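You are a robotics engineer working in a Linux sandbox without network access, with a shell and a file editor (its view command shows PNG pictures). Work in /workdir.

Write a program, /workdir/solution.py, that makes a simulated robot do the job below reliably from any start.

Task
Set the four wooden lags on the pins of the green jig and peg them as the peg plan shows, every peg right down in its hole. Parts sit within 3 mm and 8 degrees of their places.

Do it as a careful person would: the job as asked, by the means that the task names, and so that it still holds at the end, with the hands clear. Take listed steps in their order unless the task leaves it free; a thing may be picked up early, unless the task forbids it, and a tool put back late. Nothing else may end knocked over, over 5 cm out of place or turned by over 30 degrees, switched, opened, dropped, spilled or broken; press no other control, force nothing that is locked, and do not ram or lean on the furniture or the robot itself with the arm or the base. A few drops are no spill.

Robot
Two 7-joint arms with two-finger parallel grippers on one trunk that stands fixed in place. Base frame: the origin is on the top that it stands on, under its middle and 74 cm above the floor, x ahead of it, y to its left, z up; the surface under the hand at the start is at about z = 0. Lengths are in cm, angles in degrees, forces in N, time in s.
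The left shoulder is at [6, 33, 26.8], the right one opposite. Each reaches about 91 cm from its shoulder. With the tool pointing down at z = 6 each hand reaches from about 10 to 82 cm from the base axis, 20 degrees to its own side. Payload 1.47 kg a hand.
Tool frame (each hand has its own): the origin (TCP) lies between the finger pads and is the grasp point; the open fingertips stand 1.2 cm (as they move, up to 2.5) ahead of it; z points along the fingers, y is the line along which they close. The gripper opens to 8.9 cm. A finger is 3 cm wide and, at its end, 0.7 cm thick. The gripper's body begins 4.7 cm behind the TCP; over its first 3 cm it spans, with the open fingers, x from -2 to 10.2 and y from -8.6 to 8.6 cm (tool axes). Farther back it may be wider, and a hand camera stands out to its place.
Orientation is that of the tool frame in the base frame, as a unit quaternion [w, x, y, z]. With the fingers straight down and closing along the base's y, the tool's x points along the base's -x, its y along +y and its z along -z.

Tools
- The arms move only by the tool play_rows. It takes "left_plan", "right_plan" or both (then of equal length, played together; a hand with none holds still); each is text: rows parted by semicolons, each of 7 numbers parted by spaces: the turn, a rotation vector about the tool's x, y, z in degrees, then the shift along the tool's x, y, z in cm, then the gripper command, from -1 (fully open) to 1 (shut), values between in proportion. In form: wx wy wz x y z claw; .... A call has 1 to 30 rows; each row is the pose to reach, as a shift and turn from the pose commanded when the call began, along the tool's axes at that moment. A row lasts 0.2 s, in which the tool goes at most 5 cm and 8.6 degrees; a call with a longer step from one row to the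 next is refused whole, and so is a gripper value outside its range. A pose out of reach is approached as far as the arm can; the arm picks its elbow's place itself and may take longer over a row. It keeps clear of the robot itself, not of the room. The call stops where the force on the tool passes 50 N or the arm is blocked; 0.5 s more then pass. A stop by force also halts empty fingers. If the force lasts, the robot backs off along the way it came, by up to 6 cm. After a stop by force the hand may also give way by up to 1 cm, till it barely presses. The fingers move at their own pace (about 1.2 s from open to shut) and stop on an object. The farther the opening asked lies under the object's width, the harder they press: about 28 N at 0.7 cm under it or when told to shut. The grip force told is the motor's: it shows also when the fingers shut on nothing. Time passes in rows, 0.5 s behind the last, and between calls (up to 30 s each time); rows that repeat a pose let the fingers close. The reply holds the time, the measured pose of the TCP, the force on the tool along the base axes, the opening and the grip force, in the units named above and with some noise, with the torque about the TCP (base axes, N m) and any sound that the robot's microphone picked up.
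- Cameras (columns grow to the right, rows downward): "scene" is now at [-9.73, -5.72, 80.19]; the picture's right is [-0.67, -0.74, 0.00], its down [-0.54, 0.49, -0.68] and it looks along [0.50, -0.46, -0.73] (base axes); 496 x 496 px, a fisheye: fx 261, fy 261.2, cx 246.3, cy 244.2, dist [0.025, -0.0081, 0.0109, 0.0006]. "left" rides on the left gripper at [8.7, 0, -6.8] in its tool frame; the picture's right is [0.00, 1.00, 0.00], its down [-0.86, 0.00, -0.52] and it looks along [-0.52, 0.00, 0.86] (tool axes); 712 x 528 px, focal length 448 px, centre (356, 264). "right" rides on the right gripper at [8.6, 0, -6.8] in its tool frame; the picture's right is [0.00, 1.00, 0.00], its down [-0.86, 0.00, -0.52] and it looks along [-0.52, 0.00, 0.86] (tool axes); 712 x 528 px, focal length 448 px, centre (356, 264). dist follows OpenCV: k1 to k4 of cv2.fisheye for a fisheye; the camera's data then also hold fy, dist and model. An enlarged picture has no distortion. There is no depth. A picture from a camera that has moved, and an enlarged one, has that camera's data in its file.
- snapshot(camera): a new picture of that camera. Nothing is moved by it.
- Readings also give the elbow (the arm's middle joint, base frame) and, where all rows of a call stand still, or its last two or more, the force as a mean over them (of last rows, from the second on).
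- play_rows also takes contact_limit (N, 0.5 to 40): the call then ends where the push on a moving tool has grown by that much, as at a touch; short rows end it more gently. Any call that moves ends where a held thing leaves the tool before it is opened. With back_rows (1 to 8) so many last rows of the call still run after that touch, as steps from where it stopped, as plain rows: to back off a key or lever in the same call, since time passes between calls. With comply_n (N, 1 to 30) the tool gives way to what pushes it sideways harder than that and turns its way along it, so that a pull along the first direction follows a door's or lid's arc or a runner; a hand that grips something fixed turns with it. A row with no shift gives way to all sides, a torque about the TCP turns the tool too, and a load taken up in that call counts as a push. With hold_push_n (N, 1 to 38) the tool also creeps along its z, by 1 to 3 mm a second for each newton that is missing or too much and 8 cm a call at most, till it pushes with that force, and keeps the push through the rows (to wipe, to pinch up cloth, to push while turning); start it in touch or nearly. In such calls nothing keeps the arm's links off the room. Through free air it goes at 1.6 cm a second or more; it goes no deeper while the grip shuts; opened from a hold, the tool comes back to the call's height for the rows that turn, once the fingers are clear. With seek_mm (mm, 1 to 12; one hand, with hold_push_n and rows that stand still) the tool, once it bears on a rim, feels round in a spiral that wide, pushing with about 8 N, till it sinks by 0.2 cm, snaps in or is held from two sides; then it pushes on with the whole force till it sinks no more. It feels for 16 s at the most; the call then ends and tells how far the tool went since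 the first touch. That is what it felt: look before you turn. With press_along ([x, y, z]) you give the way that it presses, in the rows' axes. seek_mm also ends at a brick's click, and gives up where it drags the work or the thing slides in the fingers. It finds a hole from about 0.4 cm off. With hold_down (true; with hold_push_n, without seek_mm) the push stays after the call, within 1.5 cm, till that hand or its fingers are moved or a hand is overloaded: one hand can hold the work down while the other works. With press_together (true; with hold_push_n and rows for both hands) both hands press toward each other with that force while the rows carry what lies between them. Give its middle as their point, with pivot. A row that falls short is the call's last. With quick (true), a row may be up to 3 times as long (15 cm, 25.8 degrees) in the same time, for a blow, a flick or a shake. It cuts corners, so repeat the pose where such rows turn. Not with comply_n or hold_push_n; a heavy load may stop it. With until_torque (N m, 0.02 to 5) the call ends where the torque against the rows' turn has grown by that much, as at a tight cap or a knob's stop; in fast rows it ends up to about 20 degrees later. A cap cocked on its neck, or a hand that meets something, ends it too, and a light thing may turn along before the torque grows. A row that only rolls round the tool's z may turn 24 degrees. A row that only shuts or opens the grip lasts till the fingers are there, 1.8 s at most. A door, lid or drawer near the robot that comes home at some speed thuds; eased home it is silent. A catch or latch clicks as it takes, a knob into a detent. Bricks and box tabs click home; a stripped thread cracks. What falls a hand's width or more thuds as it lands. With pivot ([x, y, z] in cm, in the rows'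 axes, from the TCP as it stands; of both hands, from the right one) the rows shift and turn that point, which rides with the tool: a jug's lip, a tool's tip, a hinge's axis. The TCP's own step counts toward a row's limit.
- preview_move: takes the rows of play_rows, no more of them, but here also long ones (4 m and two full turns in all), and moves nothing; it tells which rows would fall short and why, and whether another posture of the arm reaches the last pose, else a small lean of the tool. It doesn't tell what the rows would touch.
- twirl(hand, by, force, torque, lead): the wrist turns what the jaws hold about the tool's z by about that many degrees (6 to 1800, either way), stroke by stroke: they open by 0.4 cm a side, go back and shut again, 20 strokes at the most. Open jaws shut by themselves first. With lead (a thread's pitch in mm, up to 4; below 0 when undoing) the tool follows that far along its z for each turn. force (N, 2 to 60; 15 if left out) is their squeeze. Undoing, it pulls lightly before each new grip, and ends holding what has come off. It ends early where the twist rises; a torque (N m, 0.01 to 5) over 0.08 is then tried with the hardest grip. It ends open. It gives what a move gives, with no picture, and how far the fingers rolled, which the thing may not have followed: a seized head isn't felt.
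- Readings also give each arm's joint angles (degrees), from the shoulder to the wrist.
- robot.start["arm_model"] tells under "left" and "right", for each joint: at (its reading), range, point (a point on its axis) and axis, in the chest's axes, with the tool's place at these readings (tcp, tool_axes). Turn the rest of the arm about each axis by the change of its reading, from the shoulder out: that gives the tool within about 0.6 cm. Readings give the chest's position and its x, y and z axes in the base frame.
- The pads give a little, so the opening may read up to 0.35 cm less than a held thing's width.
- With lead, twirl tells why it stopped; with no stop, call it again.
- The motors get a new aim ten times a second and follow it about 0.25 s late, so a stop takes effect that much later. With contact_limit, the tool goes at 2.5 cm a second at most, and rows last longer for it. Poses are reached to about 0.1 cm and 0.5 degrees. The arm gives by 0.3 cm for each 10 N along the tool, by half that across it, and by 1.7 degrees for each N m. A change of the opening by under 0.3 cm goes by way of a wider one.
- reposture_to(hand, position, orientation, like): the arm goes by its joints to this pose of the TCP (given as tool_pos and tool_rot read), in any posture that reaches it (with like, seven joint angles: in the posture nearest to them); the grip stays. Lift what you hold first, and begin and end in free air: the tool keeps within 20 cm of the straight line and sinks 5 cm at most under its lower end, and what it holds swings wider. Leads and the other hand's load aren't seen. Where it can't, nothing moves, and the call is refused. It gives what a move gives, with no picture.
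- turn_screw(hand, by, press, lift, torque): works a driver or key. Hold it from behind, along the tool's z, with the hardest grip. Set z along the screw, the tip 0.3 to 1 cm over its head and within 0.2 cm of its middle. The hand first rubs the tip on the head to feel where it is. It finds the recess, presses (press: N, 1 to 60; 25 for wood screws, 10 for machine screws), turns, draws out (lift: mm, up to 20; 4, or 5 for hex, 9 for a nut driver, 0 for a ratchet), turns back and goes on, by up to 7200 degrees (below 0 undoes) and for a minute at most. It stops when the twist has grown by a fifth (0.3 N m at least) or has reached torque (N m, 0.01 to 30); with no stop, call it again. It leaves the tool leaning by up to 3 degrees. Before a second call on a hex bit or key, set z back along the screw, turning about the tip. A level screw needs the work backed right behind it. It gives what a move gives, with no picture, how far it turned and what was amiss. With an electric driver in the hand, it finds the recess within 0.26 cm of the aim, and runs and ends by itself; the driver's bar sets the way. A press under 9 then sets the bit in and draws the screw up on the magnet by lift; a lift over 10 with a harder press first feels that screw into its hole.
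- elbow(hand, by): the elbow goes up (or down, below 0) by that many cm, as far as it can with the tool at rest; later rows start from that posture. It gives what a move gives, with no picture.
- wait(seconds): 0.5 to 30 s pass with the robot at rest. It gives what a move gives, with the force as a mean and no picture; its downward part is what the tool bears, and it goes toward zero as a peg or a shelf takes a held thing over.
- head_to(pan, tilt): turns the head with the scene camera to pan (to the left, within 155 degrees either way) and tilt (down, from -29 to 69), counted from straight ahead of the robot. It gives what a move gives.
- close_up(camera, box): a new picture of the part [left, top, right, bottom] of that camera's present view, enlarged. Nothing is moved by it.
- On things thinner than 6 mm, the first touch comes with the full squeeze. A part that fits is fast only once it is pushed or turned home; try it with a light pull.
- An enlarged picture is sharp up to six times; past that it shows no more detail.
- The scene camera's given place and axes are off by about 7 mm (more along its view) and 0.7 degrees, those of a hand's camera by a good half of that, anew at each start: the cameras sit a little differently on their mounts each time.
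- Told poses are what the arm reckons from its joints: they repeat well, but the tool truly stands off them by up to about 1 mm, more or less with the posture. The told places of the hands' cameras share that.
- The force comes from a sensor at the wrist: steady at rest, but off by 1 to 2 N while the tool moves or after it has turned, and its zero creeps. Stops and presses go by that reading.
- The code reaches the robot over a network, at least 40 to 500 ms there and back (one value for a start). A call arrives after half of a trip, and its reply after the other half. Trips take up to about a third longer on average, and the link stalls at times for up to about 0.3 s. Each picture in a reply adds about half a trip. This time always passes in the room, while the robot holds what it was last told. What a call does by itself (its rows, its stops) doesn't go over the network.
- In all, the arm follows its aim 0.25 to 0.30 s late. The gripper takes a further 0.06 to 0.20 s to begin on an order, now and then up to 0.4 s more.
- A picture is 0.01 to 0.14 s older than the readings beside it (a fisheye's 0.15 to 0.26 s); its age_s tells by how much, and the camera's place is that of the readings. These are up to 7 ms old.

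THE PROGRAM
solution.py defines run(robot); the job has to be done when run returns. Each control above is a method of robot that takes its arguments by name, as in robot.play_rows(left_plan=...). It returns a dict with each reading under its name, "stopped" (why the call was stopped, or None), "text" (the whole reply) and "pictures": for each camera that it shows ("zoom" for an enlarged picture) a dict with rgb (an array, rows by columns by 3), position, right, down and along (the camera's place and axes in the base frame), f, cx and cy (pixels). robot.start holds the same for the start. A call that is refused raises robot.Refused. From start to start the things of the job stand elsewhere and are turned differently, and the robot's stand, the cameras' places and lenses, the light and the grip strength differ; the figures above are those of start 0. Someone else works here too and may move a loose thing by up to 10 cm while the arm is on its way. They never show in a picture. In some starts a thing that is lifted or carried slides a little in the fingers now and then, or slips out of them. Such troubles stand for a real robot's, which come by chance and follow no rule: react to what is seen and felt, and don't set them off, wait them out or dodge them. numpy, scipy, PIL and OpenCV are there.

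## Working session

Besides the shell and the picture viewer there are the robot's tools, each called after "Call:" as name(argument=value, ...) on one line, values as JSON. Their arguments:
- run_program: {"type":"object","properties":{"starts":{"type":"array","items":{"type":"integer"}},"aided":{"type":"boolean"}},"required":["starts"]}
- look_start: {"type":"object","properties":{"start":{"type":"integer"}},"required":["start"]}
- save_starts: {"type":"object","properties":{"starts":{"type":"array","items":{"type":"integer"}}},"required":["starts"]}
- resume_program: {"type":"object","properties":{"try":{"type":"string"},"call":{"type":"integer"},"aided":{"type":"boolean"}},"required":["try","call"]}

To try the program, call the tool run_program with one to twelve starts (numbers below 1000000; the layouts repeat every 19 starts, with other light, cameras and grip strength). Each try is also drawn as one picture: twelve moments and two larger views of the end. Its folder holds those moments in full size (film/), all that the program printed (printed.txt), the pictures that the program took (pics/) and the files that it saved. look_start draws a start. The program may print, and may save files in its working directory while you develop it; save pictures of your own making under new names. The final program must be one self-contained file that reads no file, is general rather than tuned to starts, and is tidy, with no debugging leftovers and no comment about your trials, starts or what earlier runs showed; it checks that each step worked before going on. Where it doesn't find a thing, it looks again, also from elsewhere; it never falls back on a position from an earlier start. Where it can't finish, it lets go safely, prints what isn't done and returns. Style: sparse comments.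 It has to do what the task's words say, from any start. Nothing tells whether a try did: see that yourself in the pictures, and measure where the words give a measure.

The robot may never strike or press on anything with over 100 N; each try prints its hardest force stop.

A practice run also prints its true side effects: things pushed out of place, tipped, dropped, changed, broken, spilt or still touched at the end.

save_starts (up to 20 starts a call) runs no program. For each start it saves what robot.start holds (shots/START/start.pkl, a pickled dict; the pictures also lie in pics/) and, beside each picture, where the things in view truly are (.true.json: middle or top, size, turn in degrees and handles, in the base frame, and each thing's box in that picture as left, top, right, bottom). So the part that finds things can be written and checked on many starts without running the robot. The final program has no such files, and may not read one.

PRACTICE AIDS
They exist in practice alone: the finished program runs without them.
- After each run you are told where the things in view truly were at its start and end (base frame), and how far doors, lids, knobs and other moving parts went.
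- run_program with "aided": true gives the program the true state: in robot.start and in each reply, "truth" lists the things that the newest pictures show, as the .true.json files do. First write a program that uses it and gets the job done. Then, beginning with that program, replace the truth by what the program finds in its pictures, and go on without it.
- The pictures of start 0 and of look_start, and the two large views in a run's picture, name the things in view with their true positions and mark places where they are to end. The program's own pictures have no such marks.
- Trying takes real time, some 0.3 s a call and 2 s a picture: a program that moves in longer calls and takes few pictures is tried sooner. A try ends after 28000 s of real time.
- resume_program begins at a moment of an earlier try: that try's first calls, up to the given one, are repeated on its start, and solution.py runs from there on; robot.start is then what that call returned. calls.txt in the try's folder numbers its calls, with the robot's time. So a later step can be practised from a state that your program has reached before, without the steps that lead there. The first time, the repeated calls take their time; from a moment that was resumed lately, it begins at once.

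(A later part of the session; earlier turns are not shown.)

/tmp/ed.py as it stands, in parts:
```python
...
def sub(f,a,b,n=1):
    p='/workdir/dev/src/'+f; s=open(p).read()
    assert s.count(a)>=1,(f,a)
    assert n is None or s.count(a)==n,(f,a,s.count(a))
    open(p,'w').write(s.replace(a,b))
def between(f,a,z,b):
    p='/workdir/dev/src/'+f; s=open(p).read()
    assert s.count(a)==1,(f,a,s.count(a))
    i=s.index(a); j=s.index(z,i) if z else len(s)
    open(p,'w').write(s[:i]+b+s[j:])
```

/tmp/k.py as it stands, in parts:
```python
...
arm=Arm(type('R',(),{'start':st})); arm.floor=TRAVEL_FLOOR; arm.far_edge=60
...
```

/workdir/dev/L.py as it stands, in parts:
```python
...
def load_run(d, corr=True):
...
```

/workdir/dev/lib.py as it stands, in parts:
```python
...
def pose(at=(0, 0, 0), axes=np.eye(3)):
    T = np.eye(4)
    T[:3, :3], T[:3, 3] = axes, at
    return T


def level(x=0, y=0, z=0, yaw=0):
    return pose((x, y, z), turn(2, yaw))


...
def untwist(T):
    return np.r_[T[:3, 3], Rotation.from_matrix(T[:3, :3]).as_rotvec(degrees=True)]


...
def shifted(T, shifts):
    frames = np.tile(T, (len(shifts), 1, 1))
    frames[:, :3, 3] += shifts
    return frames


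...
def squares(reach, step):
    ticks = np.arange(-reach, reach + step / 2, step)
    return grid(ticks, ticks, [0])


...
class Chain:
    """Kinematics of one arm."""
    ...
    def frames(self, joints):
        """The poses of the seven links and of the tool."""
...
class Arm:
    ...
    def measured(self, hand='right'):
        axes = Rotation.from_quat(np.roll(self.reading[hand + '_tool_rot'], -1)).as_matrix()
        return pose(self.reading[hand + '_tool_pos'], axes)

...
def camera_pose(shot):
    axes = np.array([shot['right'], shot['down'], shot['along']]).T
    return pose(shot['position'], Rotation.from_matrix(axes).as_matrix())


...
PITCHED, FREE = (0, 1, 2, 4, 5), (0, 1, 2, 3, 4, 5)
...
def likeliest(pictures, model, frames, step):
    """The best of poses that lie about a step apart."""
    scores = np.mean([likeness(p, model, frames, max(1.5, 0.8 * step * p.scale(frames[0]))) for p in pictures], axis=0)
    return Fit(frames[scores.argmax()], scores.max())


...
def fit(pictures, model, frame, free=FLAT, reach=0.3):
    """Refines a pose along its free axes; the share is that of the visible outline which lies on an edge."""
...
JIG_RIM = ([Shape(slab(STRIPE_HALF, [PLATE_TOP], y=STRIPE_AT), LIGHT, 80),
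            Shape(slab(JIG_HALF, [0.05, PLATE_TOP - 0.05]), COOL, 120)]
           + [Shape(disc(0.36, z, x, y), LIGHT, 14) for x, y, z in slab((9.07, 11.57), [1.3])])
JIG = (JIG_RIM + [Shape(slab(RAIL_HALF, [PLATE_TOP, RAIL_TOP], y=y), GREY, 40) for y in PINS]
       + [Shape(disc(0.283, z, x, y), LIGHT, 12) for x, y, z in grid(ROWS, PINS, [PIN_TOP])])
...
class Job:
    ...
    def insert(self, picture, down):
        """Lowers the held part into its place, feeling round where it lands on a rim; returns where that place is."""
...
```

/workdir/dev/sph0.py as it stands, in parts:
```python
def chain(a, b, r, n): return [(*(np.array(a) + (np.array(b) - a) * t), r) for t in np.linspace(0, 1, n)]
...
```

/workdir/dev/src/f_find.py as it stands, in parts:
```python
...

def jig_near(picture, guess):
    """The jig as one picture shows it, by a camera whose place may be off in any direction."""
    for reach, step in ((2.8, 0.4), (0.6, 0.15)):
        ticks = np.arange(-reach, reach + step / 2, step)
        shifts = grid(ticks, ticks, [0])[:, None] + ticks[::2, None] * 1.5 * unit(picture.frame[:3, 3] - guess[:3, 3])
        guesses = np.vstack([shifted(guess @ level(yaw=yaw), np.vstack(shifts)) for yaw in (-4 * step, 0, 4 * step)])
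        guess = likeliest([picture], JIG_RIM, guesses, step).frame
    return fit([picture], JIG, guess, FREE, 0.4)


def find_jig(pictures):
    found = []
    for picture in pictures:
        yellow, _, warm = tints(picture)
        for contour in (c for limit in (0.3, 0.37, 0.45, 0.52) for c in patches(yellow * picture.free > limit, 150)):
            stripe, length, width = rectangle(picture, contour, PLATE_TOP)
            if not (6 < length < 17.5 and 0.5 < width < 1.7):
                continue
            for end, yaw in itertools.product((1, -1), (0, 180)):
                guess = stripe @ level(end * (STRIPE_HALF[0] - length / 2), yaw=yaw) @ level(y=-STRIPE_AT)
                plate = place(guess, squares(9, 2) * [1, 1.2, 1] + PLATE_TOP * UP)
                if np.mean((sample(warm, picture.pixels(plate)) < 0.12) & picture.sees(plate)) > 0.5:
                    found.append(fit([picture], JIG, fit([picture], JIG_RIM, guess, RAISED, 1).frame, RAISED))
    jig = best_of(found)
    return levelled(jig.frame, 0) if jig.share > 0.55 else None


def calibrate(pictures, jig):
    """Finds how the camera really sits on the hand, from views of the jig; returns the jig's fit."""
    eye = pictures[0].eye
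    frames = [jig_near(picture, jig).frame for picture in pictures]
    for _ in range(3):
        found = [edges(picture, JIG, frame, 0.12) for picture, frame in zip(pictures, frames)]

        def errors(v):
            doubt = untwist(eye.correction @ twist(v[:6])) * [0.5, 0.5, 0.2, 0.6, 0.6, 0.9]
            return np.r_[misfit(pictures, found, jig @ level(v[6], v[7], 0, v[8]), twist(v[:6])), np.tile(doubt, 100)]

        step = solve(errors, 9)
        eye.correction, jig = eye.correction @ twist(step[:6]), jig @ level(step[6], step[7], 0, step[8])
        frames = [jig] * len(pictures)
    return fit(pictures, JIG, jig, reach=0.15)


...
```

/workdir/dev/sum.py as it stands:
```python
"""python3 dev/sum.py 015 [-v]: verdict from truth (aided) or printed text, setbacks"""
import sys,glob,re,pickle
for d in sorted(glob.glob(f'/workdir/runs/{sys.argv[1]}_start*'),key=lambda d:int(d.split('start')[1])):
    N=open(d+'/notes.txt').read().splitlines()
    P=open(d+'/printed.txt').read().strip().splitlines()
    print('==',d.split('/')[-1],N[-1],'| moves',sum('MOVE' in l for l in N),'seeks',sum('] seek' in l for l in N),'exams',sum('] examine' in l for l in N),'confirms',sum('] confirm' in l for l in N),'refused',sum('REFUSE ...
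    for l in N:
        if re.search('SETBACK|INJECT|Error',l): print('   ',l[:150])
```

```bash
cd /workdir; cat > /tmp/c4.py <<'E'
import sys,re; sys.path.insert(0,'/workdir/dev')
from L import *
ds=[d for r in ('026','028') for d in sorted(glob.glob(f'/workdir/runs/{r}_*'))]
for d in ds:
    R=load_run(d,corr=False); V=[]
    for e in R.log:
        if 'shot' in e:
            R.arm.reading=e['last']; V.append(untwist(inv(R.eye.mount)@inv(R.arm.measured())@camera_pose(e['shot'])))
            tool=pose(e['last']['right_tool_pos'], (camera_pose(e['shot']) @ inv(R.eye.mount))[:3, :3])
            V[-1]=np.r_[V[-1],untwist(inv(tool@R.eye.mount)@camera_pose(e['shot']))[:3]]
    V=np.array(V); print(d[14:],V.mean(0),V.std(0))
R=load_run('028_start146'); print([e['out'] for e in R.log if 'shot' in e][4]); print(R.log[9]['out']['text'][:1500]); print(R.log[9]['kw'])
E
python3 /tmp/c4.py
```

```text
026_start134 [-0.051 -0.018 -0.014  0.068 -0.007  0.046 -0.056 -0.031 -0.01 ] [0.044 0.045 0.027 0.087 0.072 0.097 0.038 0.042 0.026]
026_start135 [ 0.083 -0.097 -0.012 -0.029  0.016 -0.073  0.091 -0.092 -0.014] [0.062 0.057 0.022 0.068 0.056 0.052 0.057 0.054 0.021]
026_start136 [ 0.027 -0.013  0.019  0.022 -0.111 -0.027  0.008 -0.017  0.02 ] [0.067 0.057 0.026 0.097 0.082 0.092 0.061 0.062 0.027]
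026_start137 [-0.024  0.033  0.01   0.042  0.019  0.039 -0.023  0.025  0.013] [0.091 0.055 0.027 0.085 0.058 0.06  0.09  0.054 0.027]
026_start138 [ 0.072 -0.066 -0.045  0.024  0.001 -0.036  0.075 -0.07  -0.043] [0.063 0.097 0.036 0.089 0.092 0.078 0.064 0.096 0.035]
026_start139 [ 0.015  0.011  0.016 -0.118 -0.013  0.007  0.012  0.032  0.009] [0.07  0.046 0.028 0.113 0.107 0.093 0.077 0.056 0.027]
026_start140 [-0.069 -0.029  0.003  0.044  0.003 -0.021 -0.067 -0.037  0.006] [0.07  0.052 0.025 0.09  0.082 0.081 0.07  0.051 0.025]
026_start141 [ 0.119 -0.136 -0.041  0.042  0.067  0.051  0.128 -0.144 -0.038] [0.078 0.065 0.022 0.05  0.077 0.045 0.087 0.069 0.022]
026_start142 [ 0.007 -0.008  0.018  0.1   -0.027  0.006  0.002 -0.026  0.025] [0.038 0.055 0.025 0.112 0.08  0.086 0.031 0.043 0.024]
026_start143 [-0.097 -0.005  0.06   0.151  0.048  0.007 -0.089 -0.032  0.07 ] [0.085 0.058 0.027 0.102 0.103 0.088 0.073 0.055 0.026]
026_start144 [ 0.069 -0.083  0.026 -0.065 -0.054 -0.004  0.059 -0.072  0.021] [0.063 0.08  0.028 0.09  0.099 0.103 0.056 0.076 0.027]
026_start145 [-0.107 -0.071 -0.004  0.016 -0.051 -0.002 -0.116 -0.074 -0.003] [0.055 0.067 0.02  0.086 0.078 0.08  0.055 0.068 0.021]
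028_start146 [ 0.023  0.003  0.057 -0.024  0.02   0.161  0.015  0.007  0.056] [0.079 0.074 0.037 0.078 0.1   0.064 0.067 0.071 0.038]
028_start147 [ 0.04  -0.142 -0.057 -0.018 -0.058 -0.015  0.03  -0.138 -0.059] [0.067 0.069 0.03  0.079 0.078 0.064 0.059 0.063 0.03 ]
028_start155 [-0.04  -0.042 -0.001  0.017  0.033  0.016 -0.035 -0.045 -0.   ] [0.058 0.072 0.021 0.068 0.055 0.062 0.057 0.069 0.021]
{'stopped': None, 'text': 'taken', 'taken': '', 'truth': [{'name': 'dobby lag', 'centre': [11.9, -7.8, 0.7], 'size': [21.2, 2.6, 1.4], 'yaw': -101.0, 'tilt': 0, 'foot_top_z': [0.0, 1.4]}, {'name': 'black peg', 'centre': [13.0, -50.5, 2.2], 'size': [1.3, 1.3, 3.3], 'yaw': -90.0, 'tilt': 0, 'foot_top_z': [0.5, 3.8]}, {'name': 'dobby lag', 'centre': [18.8, -7.6, 0.7], 'size': [21.2, 2.6, 1.4], 'yaw': -89.0, 'tilt': 0, 'foot_top_z': [0.0, 1.4]}, {'name': 'black peg', 'centre': [17.0, -50.5, 2.2], 'size': [1.3, 1.3, 3.3], 'yaw': -90.0, 'tilt': 0, 'foot_top_z': [0.5, 3.8]}, {'name': 'dobby lag', 'centre': [24.0, -5.2, 0.7], 'size': [21.2, 2.6, 1.4], 'yaw': -92.0, 'tilt': 0, 'foot_top_z': [0.0, 1.4]}, {'name': 'black peg', 'centre': [21.0, -50.5, 2.2], 'size': [1.3, 1.3, 3.3], 'yaw': -90.0, 'tilt': 0, 'foot_top_z': [0.5, 3.8]}, {'name': 'dobby lag', 'centre': [39.5, -5.8, 0.7], 'size': [21.2, 2.6, 1.4], 'yaw': -124.0, 'tilt': 0, 'foot_top_z': [0.0, 1.4]}, {'name': 'black peg', 'centre': [25.0, -50.5, 2.2], 'size': [1.3, 1.3, 3.3], 'yaw': -90.0, 'tilt': 0, 'foot_top_z': [0.5, 3.8]}, {'name': 'peg plan', 'centre': [47.1, -41.8, 13.3], 'size': [42.0, 19.3, 26.5], 'yaw': -100.0, 'tilt': 0, 'foot_top_z': [0.0, 26.5]}, {'name': 'large gear wheel', 'centre': [22.0, -68.5, 2.3], 'size': [8.0, 7.9, 4.6], 'yaw': -90.0, 'tilt': 0, 'foot_top_z': [0.0, 4.6]}, {'name': 'crank handle', 'centre': [12.0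, -69.1, 2.7], 'size': [7.6, 2.7, 5.3], 'yaw': -90.0, 'tilt': 0, 'foot_top_z': [0.0, 5.3]}]}
time: 18.8
left_tool_pos: [33.04, 32.96, 51.77]
left_tool_rot: [0.0, 0.0, 1.0, 0.0]
left_wrist_force: [0.1, -0.2, 0.2]
left_torque: [0.02, 0.03, 0.0]
left_opening: 8.87
left_finger_force: 0.0
left_joint angles: [32.6, -29.3, -17.5, 92.3, -9.4, 115.5, -166.9]
left_elbow: [-1.52, 39.71, 54.8]
right_tool_pos: [26.49, -32.48, 12.6]
right_tool_rot: [0.097, 0.984, -0.145, -0.043]
right_wrist_force: [-1.3, 3.1, 0.2]
right_torque: [-0.45, -0.22, 0.08]
right_opening: 8.87
right_finger_force: 0.1
right_joint angles: [9.0, -42.4, 1.5, 168.8, -8.9, 62.2, 31.6]
right_elbow: [-9.7, -35.39, 52.0]
chest position: [0.0, -0.01, 26.81]
chest axes: [[1.0, 0.0, 0.0], [0.0, 1.0, 0.0], [0.0, 0.0, 1.0]]
head pan, tilt: [-39.3, 68.8]
{'hand': 'right', 'position': [26.472583013800662, -32.45831660586839, 12.586414722619672], 'orientation': [0.0966809935276718, 0.9837171656229657, -0.14543195505469125, -0.04246021665266236], 'like': [9.461994929926021, -42.474213271139526, 1.150610055546963, 168.86109578382923, -9.22614075948863, 62.15074175591843, 32.0]}
```

```bash
cd /workdir; cat > /tmp/c4.py <<'E'
import sys,re; sys.path.insert(0,'/workdir/dev')
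from L import *
ds=[d for r in ('026','028') for d in sorted(glob.glob(f'/workdir/runs/{r}_*'))]
for d in ds[6:]:
    R=load_run(d,corr=False)
    print(d[14:],*[(e['last']['right_wrist_force'],e['last']['right_torque']) for e in R.log if e.get('pic') in (5,6,7)])
E
python3 /tmp/c4.py; grep -n "self.tool = " -B2 -A2 dev/src_v1/c_eye.py
```

```text
026_start140 ([2.4, 0.3, -3.0], [0.03, 0.31, 0.07]) ([2.1, 0.9, -2.3], [0.06, 0.2, 0.14]) ([2.0, 0.7, -2.3], [-0.27, 0.33, -0.13])
026_start141 ([-1.6, -4.4, 1.8], [0.71, -0.27, 0.0]) ([-0.5, -5.1, 0.6], [0.63, -0.04, 0.13]) ([-0.4, -2.3, 0.6], [0.34, -0.07, -0.02])
026_start142 ([0.0, -0.4, -0.1], [0.06, 0.0, -0.02]) ([0.0, -0.1, -0.5], [0.06, 0.0, -0.02]) ([-0.3, -0.4, 0.0], [0.04, -0.04, 0.02])
026_start143 ([-0.3, 3.6, 0.2], [-0.47, -0.14, -0.13]) ([0.2, 2.9, 0.1], [-0.35, -0.05, -0.13]) ([-0.5, 1.9, -0.4], [-0.22, -0.12, 0.03])
026_start144 ([2.9, 0.7, 3.2], [-0.02, 0.37, -0.05]) ([4.6, -1.3, 2.3], [-0.01, 0.6, 0.37]) ([2.1, 0.4, 2.8], [0.16, 0.26, -0.16])
026_start145 ([0.3, -1.5, 1.9], [0.22, 0.15, 0.03]) ([0.8, -0.8, 1.5], [0.04, 0.21, 0.07]) ([1.0, 0.0, 0.8], [0.08, 0.13, -0.08])
028_start146 ([-1.3, 3.1, 0.2], [-0.45, -0.22, 0.08]) ([-1.2, 1.8, -0.1], [-0.23, -0.15, -0.1]) ([-1.1, 1.9, -0.1], [-0.25, -0.15, 0.06])
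028_start147 ([-3.5, -0.4, -7.4], [-0.15, -0.36, 0.09]) ([-2.8, 0.5, -6.5], [0.42, -0.33, -0.24]) ([-2.4, -0.4, -5.0], [-0.34, -0.27, 0.19])
028_start155 ([-1.3, -0.1, -0.1], [0.02, -0.2, 0.03]) ([-1.5, -0.5, -0.4], [0.11, -0.22, -0.11]) ([-0.4, -0.5, 0.2], [0.1, -0.07, 0.03])
6-    def __init__(self, eye, shot, reading):
7-        self.eye, self.rgb, opening = eye, np.asarray(shot['rgb'], np.float32), reading['right_opening']
8:        self.tool = pose(reading['right_tool_pos'], (camera_pose(shot) @ inv(eye.mount))[:3, :3])
9-        self.focal, self.centre = shot['f'], np.array([shot['cx'], shot['cy']]) - 0.5
10-        self.free = np.zeros(self.rgb.shape[:2], np.uint8)
```

```bash
cd /workdir; cat > /tmp/c5.py <<'E'
import sys,re; sys.path.insert(0,'/workdir/dev')
from L import *
ds=[d for r in ('026','028') for d in sorted(glob.glob(f'/workdir/runs/{r}_*'))]
for d in ds[7:]:
    R=load_run(d,corr=False); A=[];B=[];Y=[];Cc=[]
    for e in R.log:
        if 'shot' in e:
            R.arm.reading=e['last']; cam=camera_pose(e['shot']); Rt=(cam@inv(R.eye.mount))[:3,:3]
            lever=Rt@R.eye.mount[:3,3]
            Y.append(cam[:3,3]-np.array(e['last']['right_tool_pos'])-lever)
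            A.append(np.c_[Rt,np.eye(3)])
            F=R.arm.chain.frames(R.arm.joints)
            B.append(np.c_[Rt,np.array([np.cross(F[k][:3,ax],lever) for k,ax in enumerate(Chain.AXES[:6])]).T*np.pi/180])
    Y=np.concatenate(Y); out=[]
    for M in (A,B):
        M=np.vstack(M); x=np.linalg.lstsq(M,Y,rcond=None)[0]; out+= [round((Y-M@x).std(),3),x[3:]]
    print(d[14:],round(Y.reshape(-1,3).std(0).mean(),3),*out)
E
python3 /tmp/c5.py
```

```text
026_start141 0.101 0.018 [ 0.073 -0.08   0.139] 0.046 [ 0.364  0.377 -0.063  0.247  0.379 -0.355]
026_start142 0.032 0.025 [-0.048  0.025  0.098] 0.032 [-0.092 -0.103 -0.043 -0.084 -0.08  -0.036]
026_start143 0.041 0.023 [-0.077  0.042  0.165] 0.038 [-0.181 -0.238 -0.108 -0.011 -0.127 -0.414]
026_start144 0.048 0.025 [-0.039 -0.068  0.156] 0.042 [ 0.449  0.237  0.023 -0.162  0.505 -0.449]
026_start145 0.051 0.026 [-0.03  0.08  0.15] 0.042 [-0.782 -0.058 -0.062 -0.008 -0.352 -0.439]
028_start146 0.039 0.017 [-0.096  0.01   0.173] 0.043 [ 0.186  2.955 -0.628 -3.142 -0.48  -0.331]
028_start147 0.068 0.022 [ 0.064 -0.054  0.154] 0.048 [ 0.131  0.253  0.081  0.203  0.301 -0.518]
028_start155 0.052 0.019 [-0.047  0.084  0.178] 0.04 [-0.292 -0.141 -0.001 -0.137 -0.447 -0.054]
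```

```bash
cd /workdir; cat > /tmp/e.py <<'E'
import sys; sys.path.insert(0,'/workdir/dev')
from ed import *
between('f_find.py','def jig_near(','def find_jig(','')
sub('f_find.py',"""    frames = [jig_near(picture, jig).frame for picture in pictures]
""","""    guesses = np.vstack([shifted(jig @ level(yaw=yaw), squares(2.4, 0.2)) for yaw in (-1, 0, 1)])

    def rough_fits(depth):
        eye.correction = level(z=depth)
        return [likeliest([picture], JIG_RIM, guesses, 0.2) for picture in pictures]

    depth = max(np.arange(-2.1, 3.6, 0.7), key=lambda depth: sum(rough.share for rough in rough_fits(depth)))
    frames = [fit([picture], JIG, rough.frame, FREE, 0.5).frame for picture, rough in zip(pictures, rough_fits(depth))]
""")
E
python3 /tmp/e.py; python3 dev/build.py; python3 dev/t_cal.py 5 0; python3 dev/t_cal.py 5 1000; python3 dev/t_cal.py 1.5 2000
```

```text
1948 lines
47 49
022_start122 BAD 0.46 [ 0.58   1.139 -1.635 -1.093  0.458 -1.215] [ 0.309 -1.111  0.019 -0.544 -0.944 -0.118] [ 23.088 -38.792] 3.4 13
028_start146 BAD 0.72 [ 0.  0. -0. -0.  0. -0.] [-0.633  0.342  1.863 -0.709  0.746 -0.803] [ 22.98  -32.857] 4.0 13
[0.067 0.056 0.014 0.102 0.144 0.389] 3.923404255319149
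47 49
022_start126 BAD 0.53 [-1.034 -0.774  0.96   0.672 -0.798  1.065] [-0.154  0.483  0.009 -0.107  0.708 -0.581] [ 22.956 -42.395] 4.3 13
028_start146 BAD 0.72 [-0. -0. -0.  0. -0. -0.] [-0.633  0.342  1.863 -0.709  0.746 -0.803] [ 22.98  -32.857] 4.1 13
[0.113 0.065 0.042 0.118 0.22  0.401] 3.9936170212765956
48 49
028_start146 BAD 0.72 [ 0. -0.  0. -0. -0. -0.] [-0.633  0.342  1.863 -0.709  0.746 -0.803] [ 22.98  -32.857] 4.5 13
[0.132 0.052 0.017 0.096 0.283 0.313] 3.9895833333333335
```

Call:
run_program(starts=[146], aided=true)

```text
start 146: the program ran to its end; ended at 1310 s after 673 calls; force stops 0; side effects: none; picture: runs/029_start146/film.png
truly, at the start (base frame, cm): dobby lag middle [11.9, -7.8, 0.7], turned -101.0 degrees; black peg middle [13.0, -50.5, 2.2], turned -90.0 degrees; black peg middle [13.0, -54.5, 2.2], turned -90.0 degrees; black peg middle [13.0, -58.5, 2.2], turned -90.0 degrees; red peg middle [29.0, -54.5, 2.2], turned -90.0 degrees; dobby lag middle [18.8, -7.6, 0.7], turned -89.0 degrees; black peg middle [17.0, -50.5, 2.2], turned -90.0 degrees; black peg middle [17.0, -54.5, 2.2], turned -90.0 degrees; black peg middle [17.0, -58.5, 2.2], turned -90.0 degrees; dobby lag middle [24.0, -5.2, 0.7], turned -92.0 degrees; black peg middle [21.0, -50.5, 2.2], turned -90.0 degrees; black peg middle [21.0, -54.5, 2.2], turned -90.0 degrees; black peg middle [21.0, -58.5, 2.2], turned -90.0 degrees; dobby lag middle [39.5, -5.8, 0.7], turned -124.0 degrees; black peg middle [25.0, -50.5, 2.2], turned -90.0 degrees; black peg middle [25.0, -54.5, 2.2], turned -90.0 degrees
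truly, at the end (base frame, cm): dobby lag middle [29.2, -33.0, 2.3], turned 90.0 degrees; black peg middle [20.9, -30.6, 3.4], turned -31.0 degrees; black peg middle [25.1, -35.3, 3.4], turned -28.0 degrees; black peg middle [29.2, -26.1, 3.4], turned -21.0 degrees; red peg middle [16.7, -40.0, 3.4], turned -139.0 degrees; dobby lag middle [20.8, -33.0, 2.3], turned -90.0 degrees; black peg middle [16.7, -28.4, 3.4], turned -34.0 degrees; black peg middle [25.2, -33.0, 3.4], turned -70.0 degrees; black peg middle [29.3, -37.7, 3.4], turned -67.0 degrees; dobby lag middle [16.7, -33.1, 2.3], turned -90.0 degrees; black peg middle [16.7, -26.2, 3.4], turned -83.0 degrees; black peg middle [20.9, -37.6, 3.4], turned -99.0 degrees; black peg middle [25.1, -30.7, 3.4], turned -72.0 degrees; dobby lag middle [25.1, -33.0, 2.3], turned -90.0 degrees; black peg middle [16.6, -35.4, 3.4], turned -169.0 degrees; black peg middle [20.8, -28.3, 3.4], turned -11.0 degrees
truly, parts that move: mailer right side turns from 90 (shut) to 0 (open) degrees: 0 at the start, 0 to 0 on the way, 0 at the end; mailer inner wall turns from 90 (shut) to 0 (open) degrees: 0 at the start, 0 to 0 on the way, 0 at the end; mailer wall top turns from 90 (shut) to 0 (open) degrees: -0 at the start, -0 to -0 on the way, -0 at the end; mailer front wall turns from 90 (shut) to 0 (open) degrees: -0 at the start, -0 to -0 on the way, -0 at the end; mailer right back ear turns from 90 (shut) to 0 (open) degrees: 0 at the start, 0 to 0 on the way, 0 at the end; mailer right lid wing turns from 90 (shut) to 0 (open) degrees: 0 at the start, 0 to 0 on the way, 0 at the end; mailer back wall turns from 90 (shut) to 0 (open) degrees: -0 at the start, -0 to -0 on the way, -0 at the end
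Setback: the lag is not where it was.
Setback: the lag is not where it was.
Setback: the lag does not seem to be in its place.
Setback: the hand cannot get over the place.
Setback: the part slipped out of the fingers.
All lags are on their pins and pegged as the plan shows.
```

```bash
cd /workdir; grep -v -E "socket in the rack|heldshare|guess|gap " runs/029_start146/notes.txt | cut -c1-150 | head -75; python3 dev/sum.py 029; grep -E "seek" runs/029_start146/notes.txt | cut -d']' -f2- | tr '\n' ' '
```

```text
[10s c7 p3] jig [ 22.67 -33.81] -0.60
[15s c9 p4] card [ 45.46 -37.75  15.71] -11.74 00b 01b 04b 06r 11b 12b 15b 22b 23b 24b 30b 33b 35b 
[29s c15 p7] calibrated 0.71 [ 22.99 -32.88] 0.30 [-0.62  0.44  1.91 -0.56  0.72 -0.79]
[38s c19 p9] rack 0.65
[38s c19 p9] examine [ 11.98 -67.01   0.6 ]
[47s c25 p12] peg 0.12 0.02 0.69344014 0.01 [ 11.59 -66.38   1.5 ] 19.47
[47s c25 p12] examine [ 29.11 -54.1    2.4 ]
[61s c31 p15] peg 0.30 0.15 0.9919475 0.15 [ 28.89 -54.46   3.15] 170.54
[61s c31 p15] STOCK 0 l[18.7 -7.6  0.7]t0 l[11.8 -7.8  0.7]t0 l[23.8 -5.2  0.7]t0 l[39.2 -5.7  0.7]t0 r[ 28.9 -54.5   3.4]t171 rack 12 undone 17
[61s c31 p15] MOVE lag [23.79 -5.17  0.7 ] -> 0 [ 16.69 -32.91   2.3 ] cost 8.27 grip 5.40 [-7.46  0.    1.66] [ 53. -25.  13. 165. -13.  77. 160.]
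[87s c36 p16] sight 0.94 [0.45 0.01 0.  ]
[91s c39 p17] sight 0.95 [0.09 0.01 0.  ]
[93s c40 p17] gripped 2.61 27.90 [-0.3, -0.2, 0.4]
[97s c43 p18] held [ 0.08  0.32 -0.5  -0.    3.8   0.5 ]
[99s c44 p18] mark 0.30 [ 0.   -0.07 -0.33]
[100s c46 p19] held [ 0.    0.   -0.   -0.   -0.01  0.02]
[100s c46 p19] mark 0.31 [ 0.06 -0.18 -0.41]
[105s c48 p19] down -0.14 [0.2, -0.7, 0.7]
[107s c51 p20] seat 0 1.00 0.24 0.07
[107s c51 p20] MOVE lag [18.67 -7.57  0.7 ] -> 1 [ 20.89 -32.89   2.3 ] cost 3.48 grip 1.25 [-1.35  0.    1.56] [ 51. -19.   1. 167. -29.  77. 160.]
[111s c54 p21] sight 0.98 [0.34 0.01 0.  ]
[115s c57 p22] sight 0.96 [0.05 0.04 0.  ]
[116s c58 p22] gripped 2.61 28.10 [-0.2, -0.1, 0.0]
[120s c61 p23] held [ 0.01  0.25 -0.14  0.   -0.02 -0.03]
[120s c61 p23] mark 0.60 [-0.18  0.02 -0.22]
[122s c63 p24] held [-0.    0.    0.   -0.   -0.02  0.  ]
[122s c63 p24] mark 0.59 [ 0.06  0.01 -0.01]
[124s c65 p24] down 1.55 [0.6, -0.5, 0.0]
[128s c66 p24] seek [ 0.08 -0.12 -0.22]
[130s c69 p25] seat 1 0.99 0.25 0.05
[130s c69 p25] MOVE lag [39.18 -5.71  0.7 ] -> 2 [ 25.09 -32.87   2.3 ] cost 4.12 grip 0.00 [-0.1  0.   1.7] [ 67. -54. -45. 171. -54.  83. 154.]
[135s c72 p26] sight 0.28 [ 0.11 -0.03  0.  ]
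[135s c72 p26] SETBACK the lag is not where it was
[142s c78 p28] seat 0 0.95 0.20 0.17
[142s c78 p28] seat 1 0.92 0.22 0.19
[142s c78 p28] seat 2 0.17 0.71 -0.16
[142s c78 p28] seat 3 0.21 0.63 -0.10
[152s c86 p32] rack 0.62
[152s c86 p32] examine [ 28.94 -54.37   2.4 ]
[165s c92 p35] peg 0.21 0.10 0.97192603 0.10 [ 29.18 -54.2    3.25] 171.63
[165s c92 p35] STOCK 0 l[39.4 -5.7  0.7]t0 l[11.6 -7.9  0.7]t0 r[ 29.2 -54.2   3.4]t172 rack 12 undone 15
[165s c92 p35] MOVE lag [39.42 -5.69  0.7 ] -> 2 [ 25.09 -32.87   2.3 ] cost 5.51 grip 1.40 [1.9 0.  1.7] [ 66. -62. -48. 172. -58.  89. 152.]
[180s c96 p36] sight 0.95 [ 0.39 -0.2   0.  ]
[184s c99 p37] sight 0.94 [ 0.03 -0.01  0.  ]
[185s c100 p37] gripped 2.61 28.20 [0.0, -0.1, 0.1]
[190s c103 p38] held [-0.04  0.21 -0.1  -0.01  0.27  1.03]
[190s c103 p38] mark 0.57 [-0.02  0.07  0.25]
[191s c105 p39] held [-0.    0.   -0.   -0.   -0.06 -0.03]
[191s c105 p39] mark 0.53 [-0.22  0.05  0.03]
[194s c107 p39] down 1.45 [-0.1, -0.6, 0.1]
[197s c108 p39] seek [ 0.22 -0.14 -0.34]
[200s c111 p40] seat 2 0.99 0.30 0.08
[200s c111 p40] MOVE lag [11.61 -7.86  0.7 ] -> 3 [ 29.29 -32.85   2.3 ] cost 4.99 grip 0.65 [0.55 0.   1.56] [ 52. -49. -48. 168. -51.  66. 136.]
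[205s c115 p41] sight 0.83 [-0.07 -0.06  0.  ]
[209s c118 p42] sight 0.65 [0.11 0.03 0.  ]
[209s c118 p42] SETBACK the lag is not where it was
[218s c124 p44] seat 0 0.76 0.17 0.08
[218s c124 p44] seat 1 0.75 0.16 0.10
[218s c124 p44] seat 2 0.75 0.15 0.11
[218s c124 p44] seat 3 0.21 1.07 -0.03
[225s c130 p47] rack 0.68
[225s c130 p47] examine [ 29.08 -54.21   2.4 ]
[238s c136 p50] peg 0.21 0.10 0.96796083 0.10 [ 29.22 -54.45   3.14] 173.90
[238s c136 p50] examine [ 14.21 -19.82   0.6 ]
[256s c142 p53] peg 0.05 0.01 0.095264874 0.00 [ 16.75 -20.26   1.93] 77.24
[256s c142 p53] examine [ 17.4 -16.3   0.6]
[274s c149 p56] peg 0.02 0.00 0.0 0.00 [ 16.38 -18.66   1.65] 43.47
[274s c149 p56] examine [ 17.94 -12.02   0.6 ]
[288s c155 p59] examine [ 25.12 -58.09   2.4 ]
[303s c161 p62] STOCK 0 l[11.8 -7.9  0.7]t0 r[ 29.3 -54.4   3.4]t180 rack 12 undone 14
[303s c161 p62] MOVE lag [11.77 -7.86  0.7 ] -> 3 [ 29.29 -32.85   2.3 ] cost 5.58 grip 1.25 [1.1 0.  1.3] [ 52. -60. -58. 169. -53.  66. -48.]
[310s c164 p63] sight 0.75 [ 0.32 -0.13  0.  ]
[314s c167 p64] sight 0.69 [0.17 0.11 0.  ]
[316s c168 p64] gripped 2.61 27.90 [-0.1, 0.2, 0.2]
[321s c171 p65] held [-0.23  0.26 -0.38  0.   -1.39  0.83]
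== 029_start146 [1310s c673 p234] END cpu 341.31 | moves 21 seeks 10 exams 51 confirms 0 refused 0 | All lags are on their pins and pegged as the plan shows.
    [135s c72 p26] SETBACK the lag is not where it was
    [209s c118 p42] SETBACK the lag is not where it was
    [336s c179 p67] SETBACK the lag does not seem to be in its place
    [1010s c466 p187] SETBACK the hand cannot get over the place
    [1223s c613 p219] SETBACK the part slipped out of the fingers
 seek [ 0.08 -0.12 -0.22]  seek [ 0.22 -0.14 -0.34]  seek [-0.47 -0.26 -0.32]  seek [-0.22 -0.2   0.26]  seek [-0.37 -0.01 -0.12]  seek [-0.33  0.11 -0.09]  seek [-0.11  0.03 -0.25]  seek [-0.1   0.14 -0.14]  seek [-0.38  0.15 -0.13]  seek [-0.24 -0.21 -0.09] 
```

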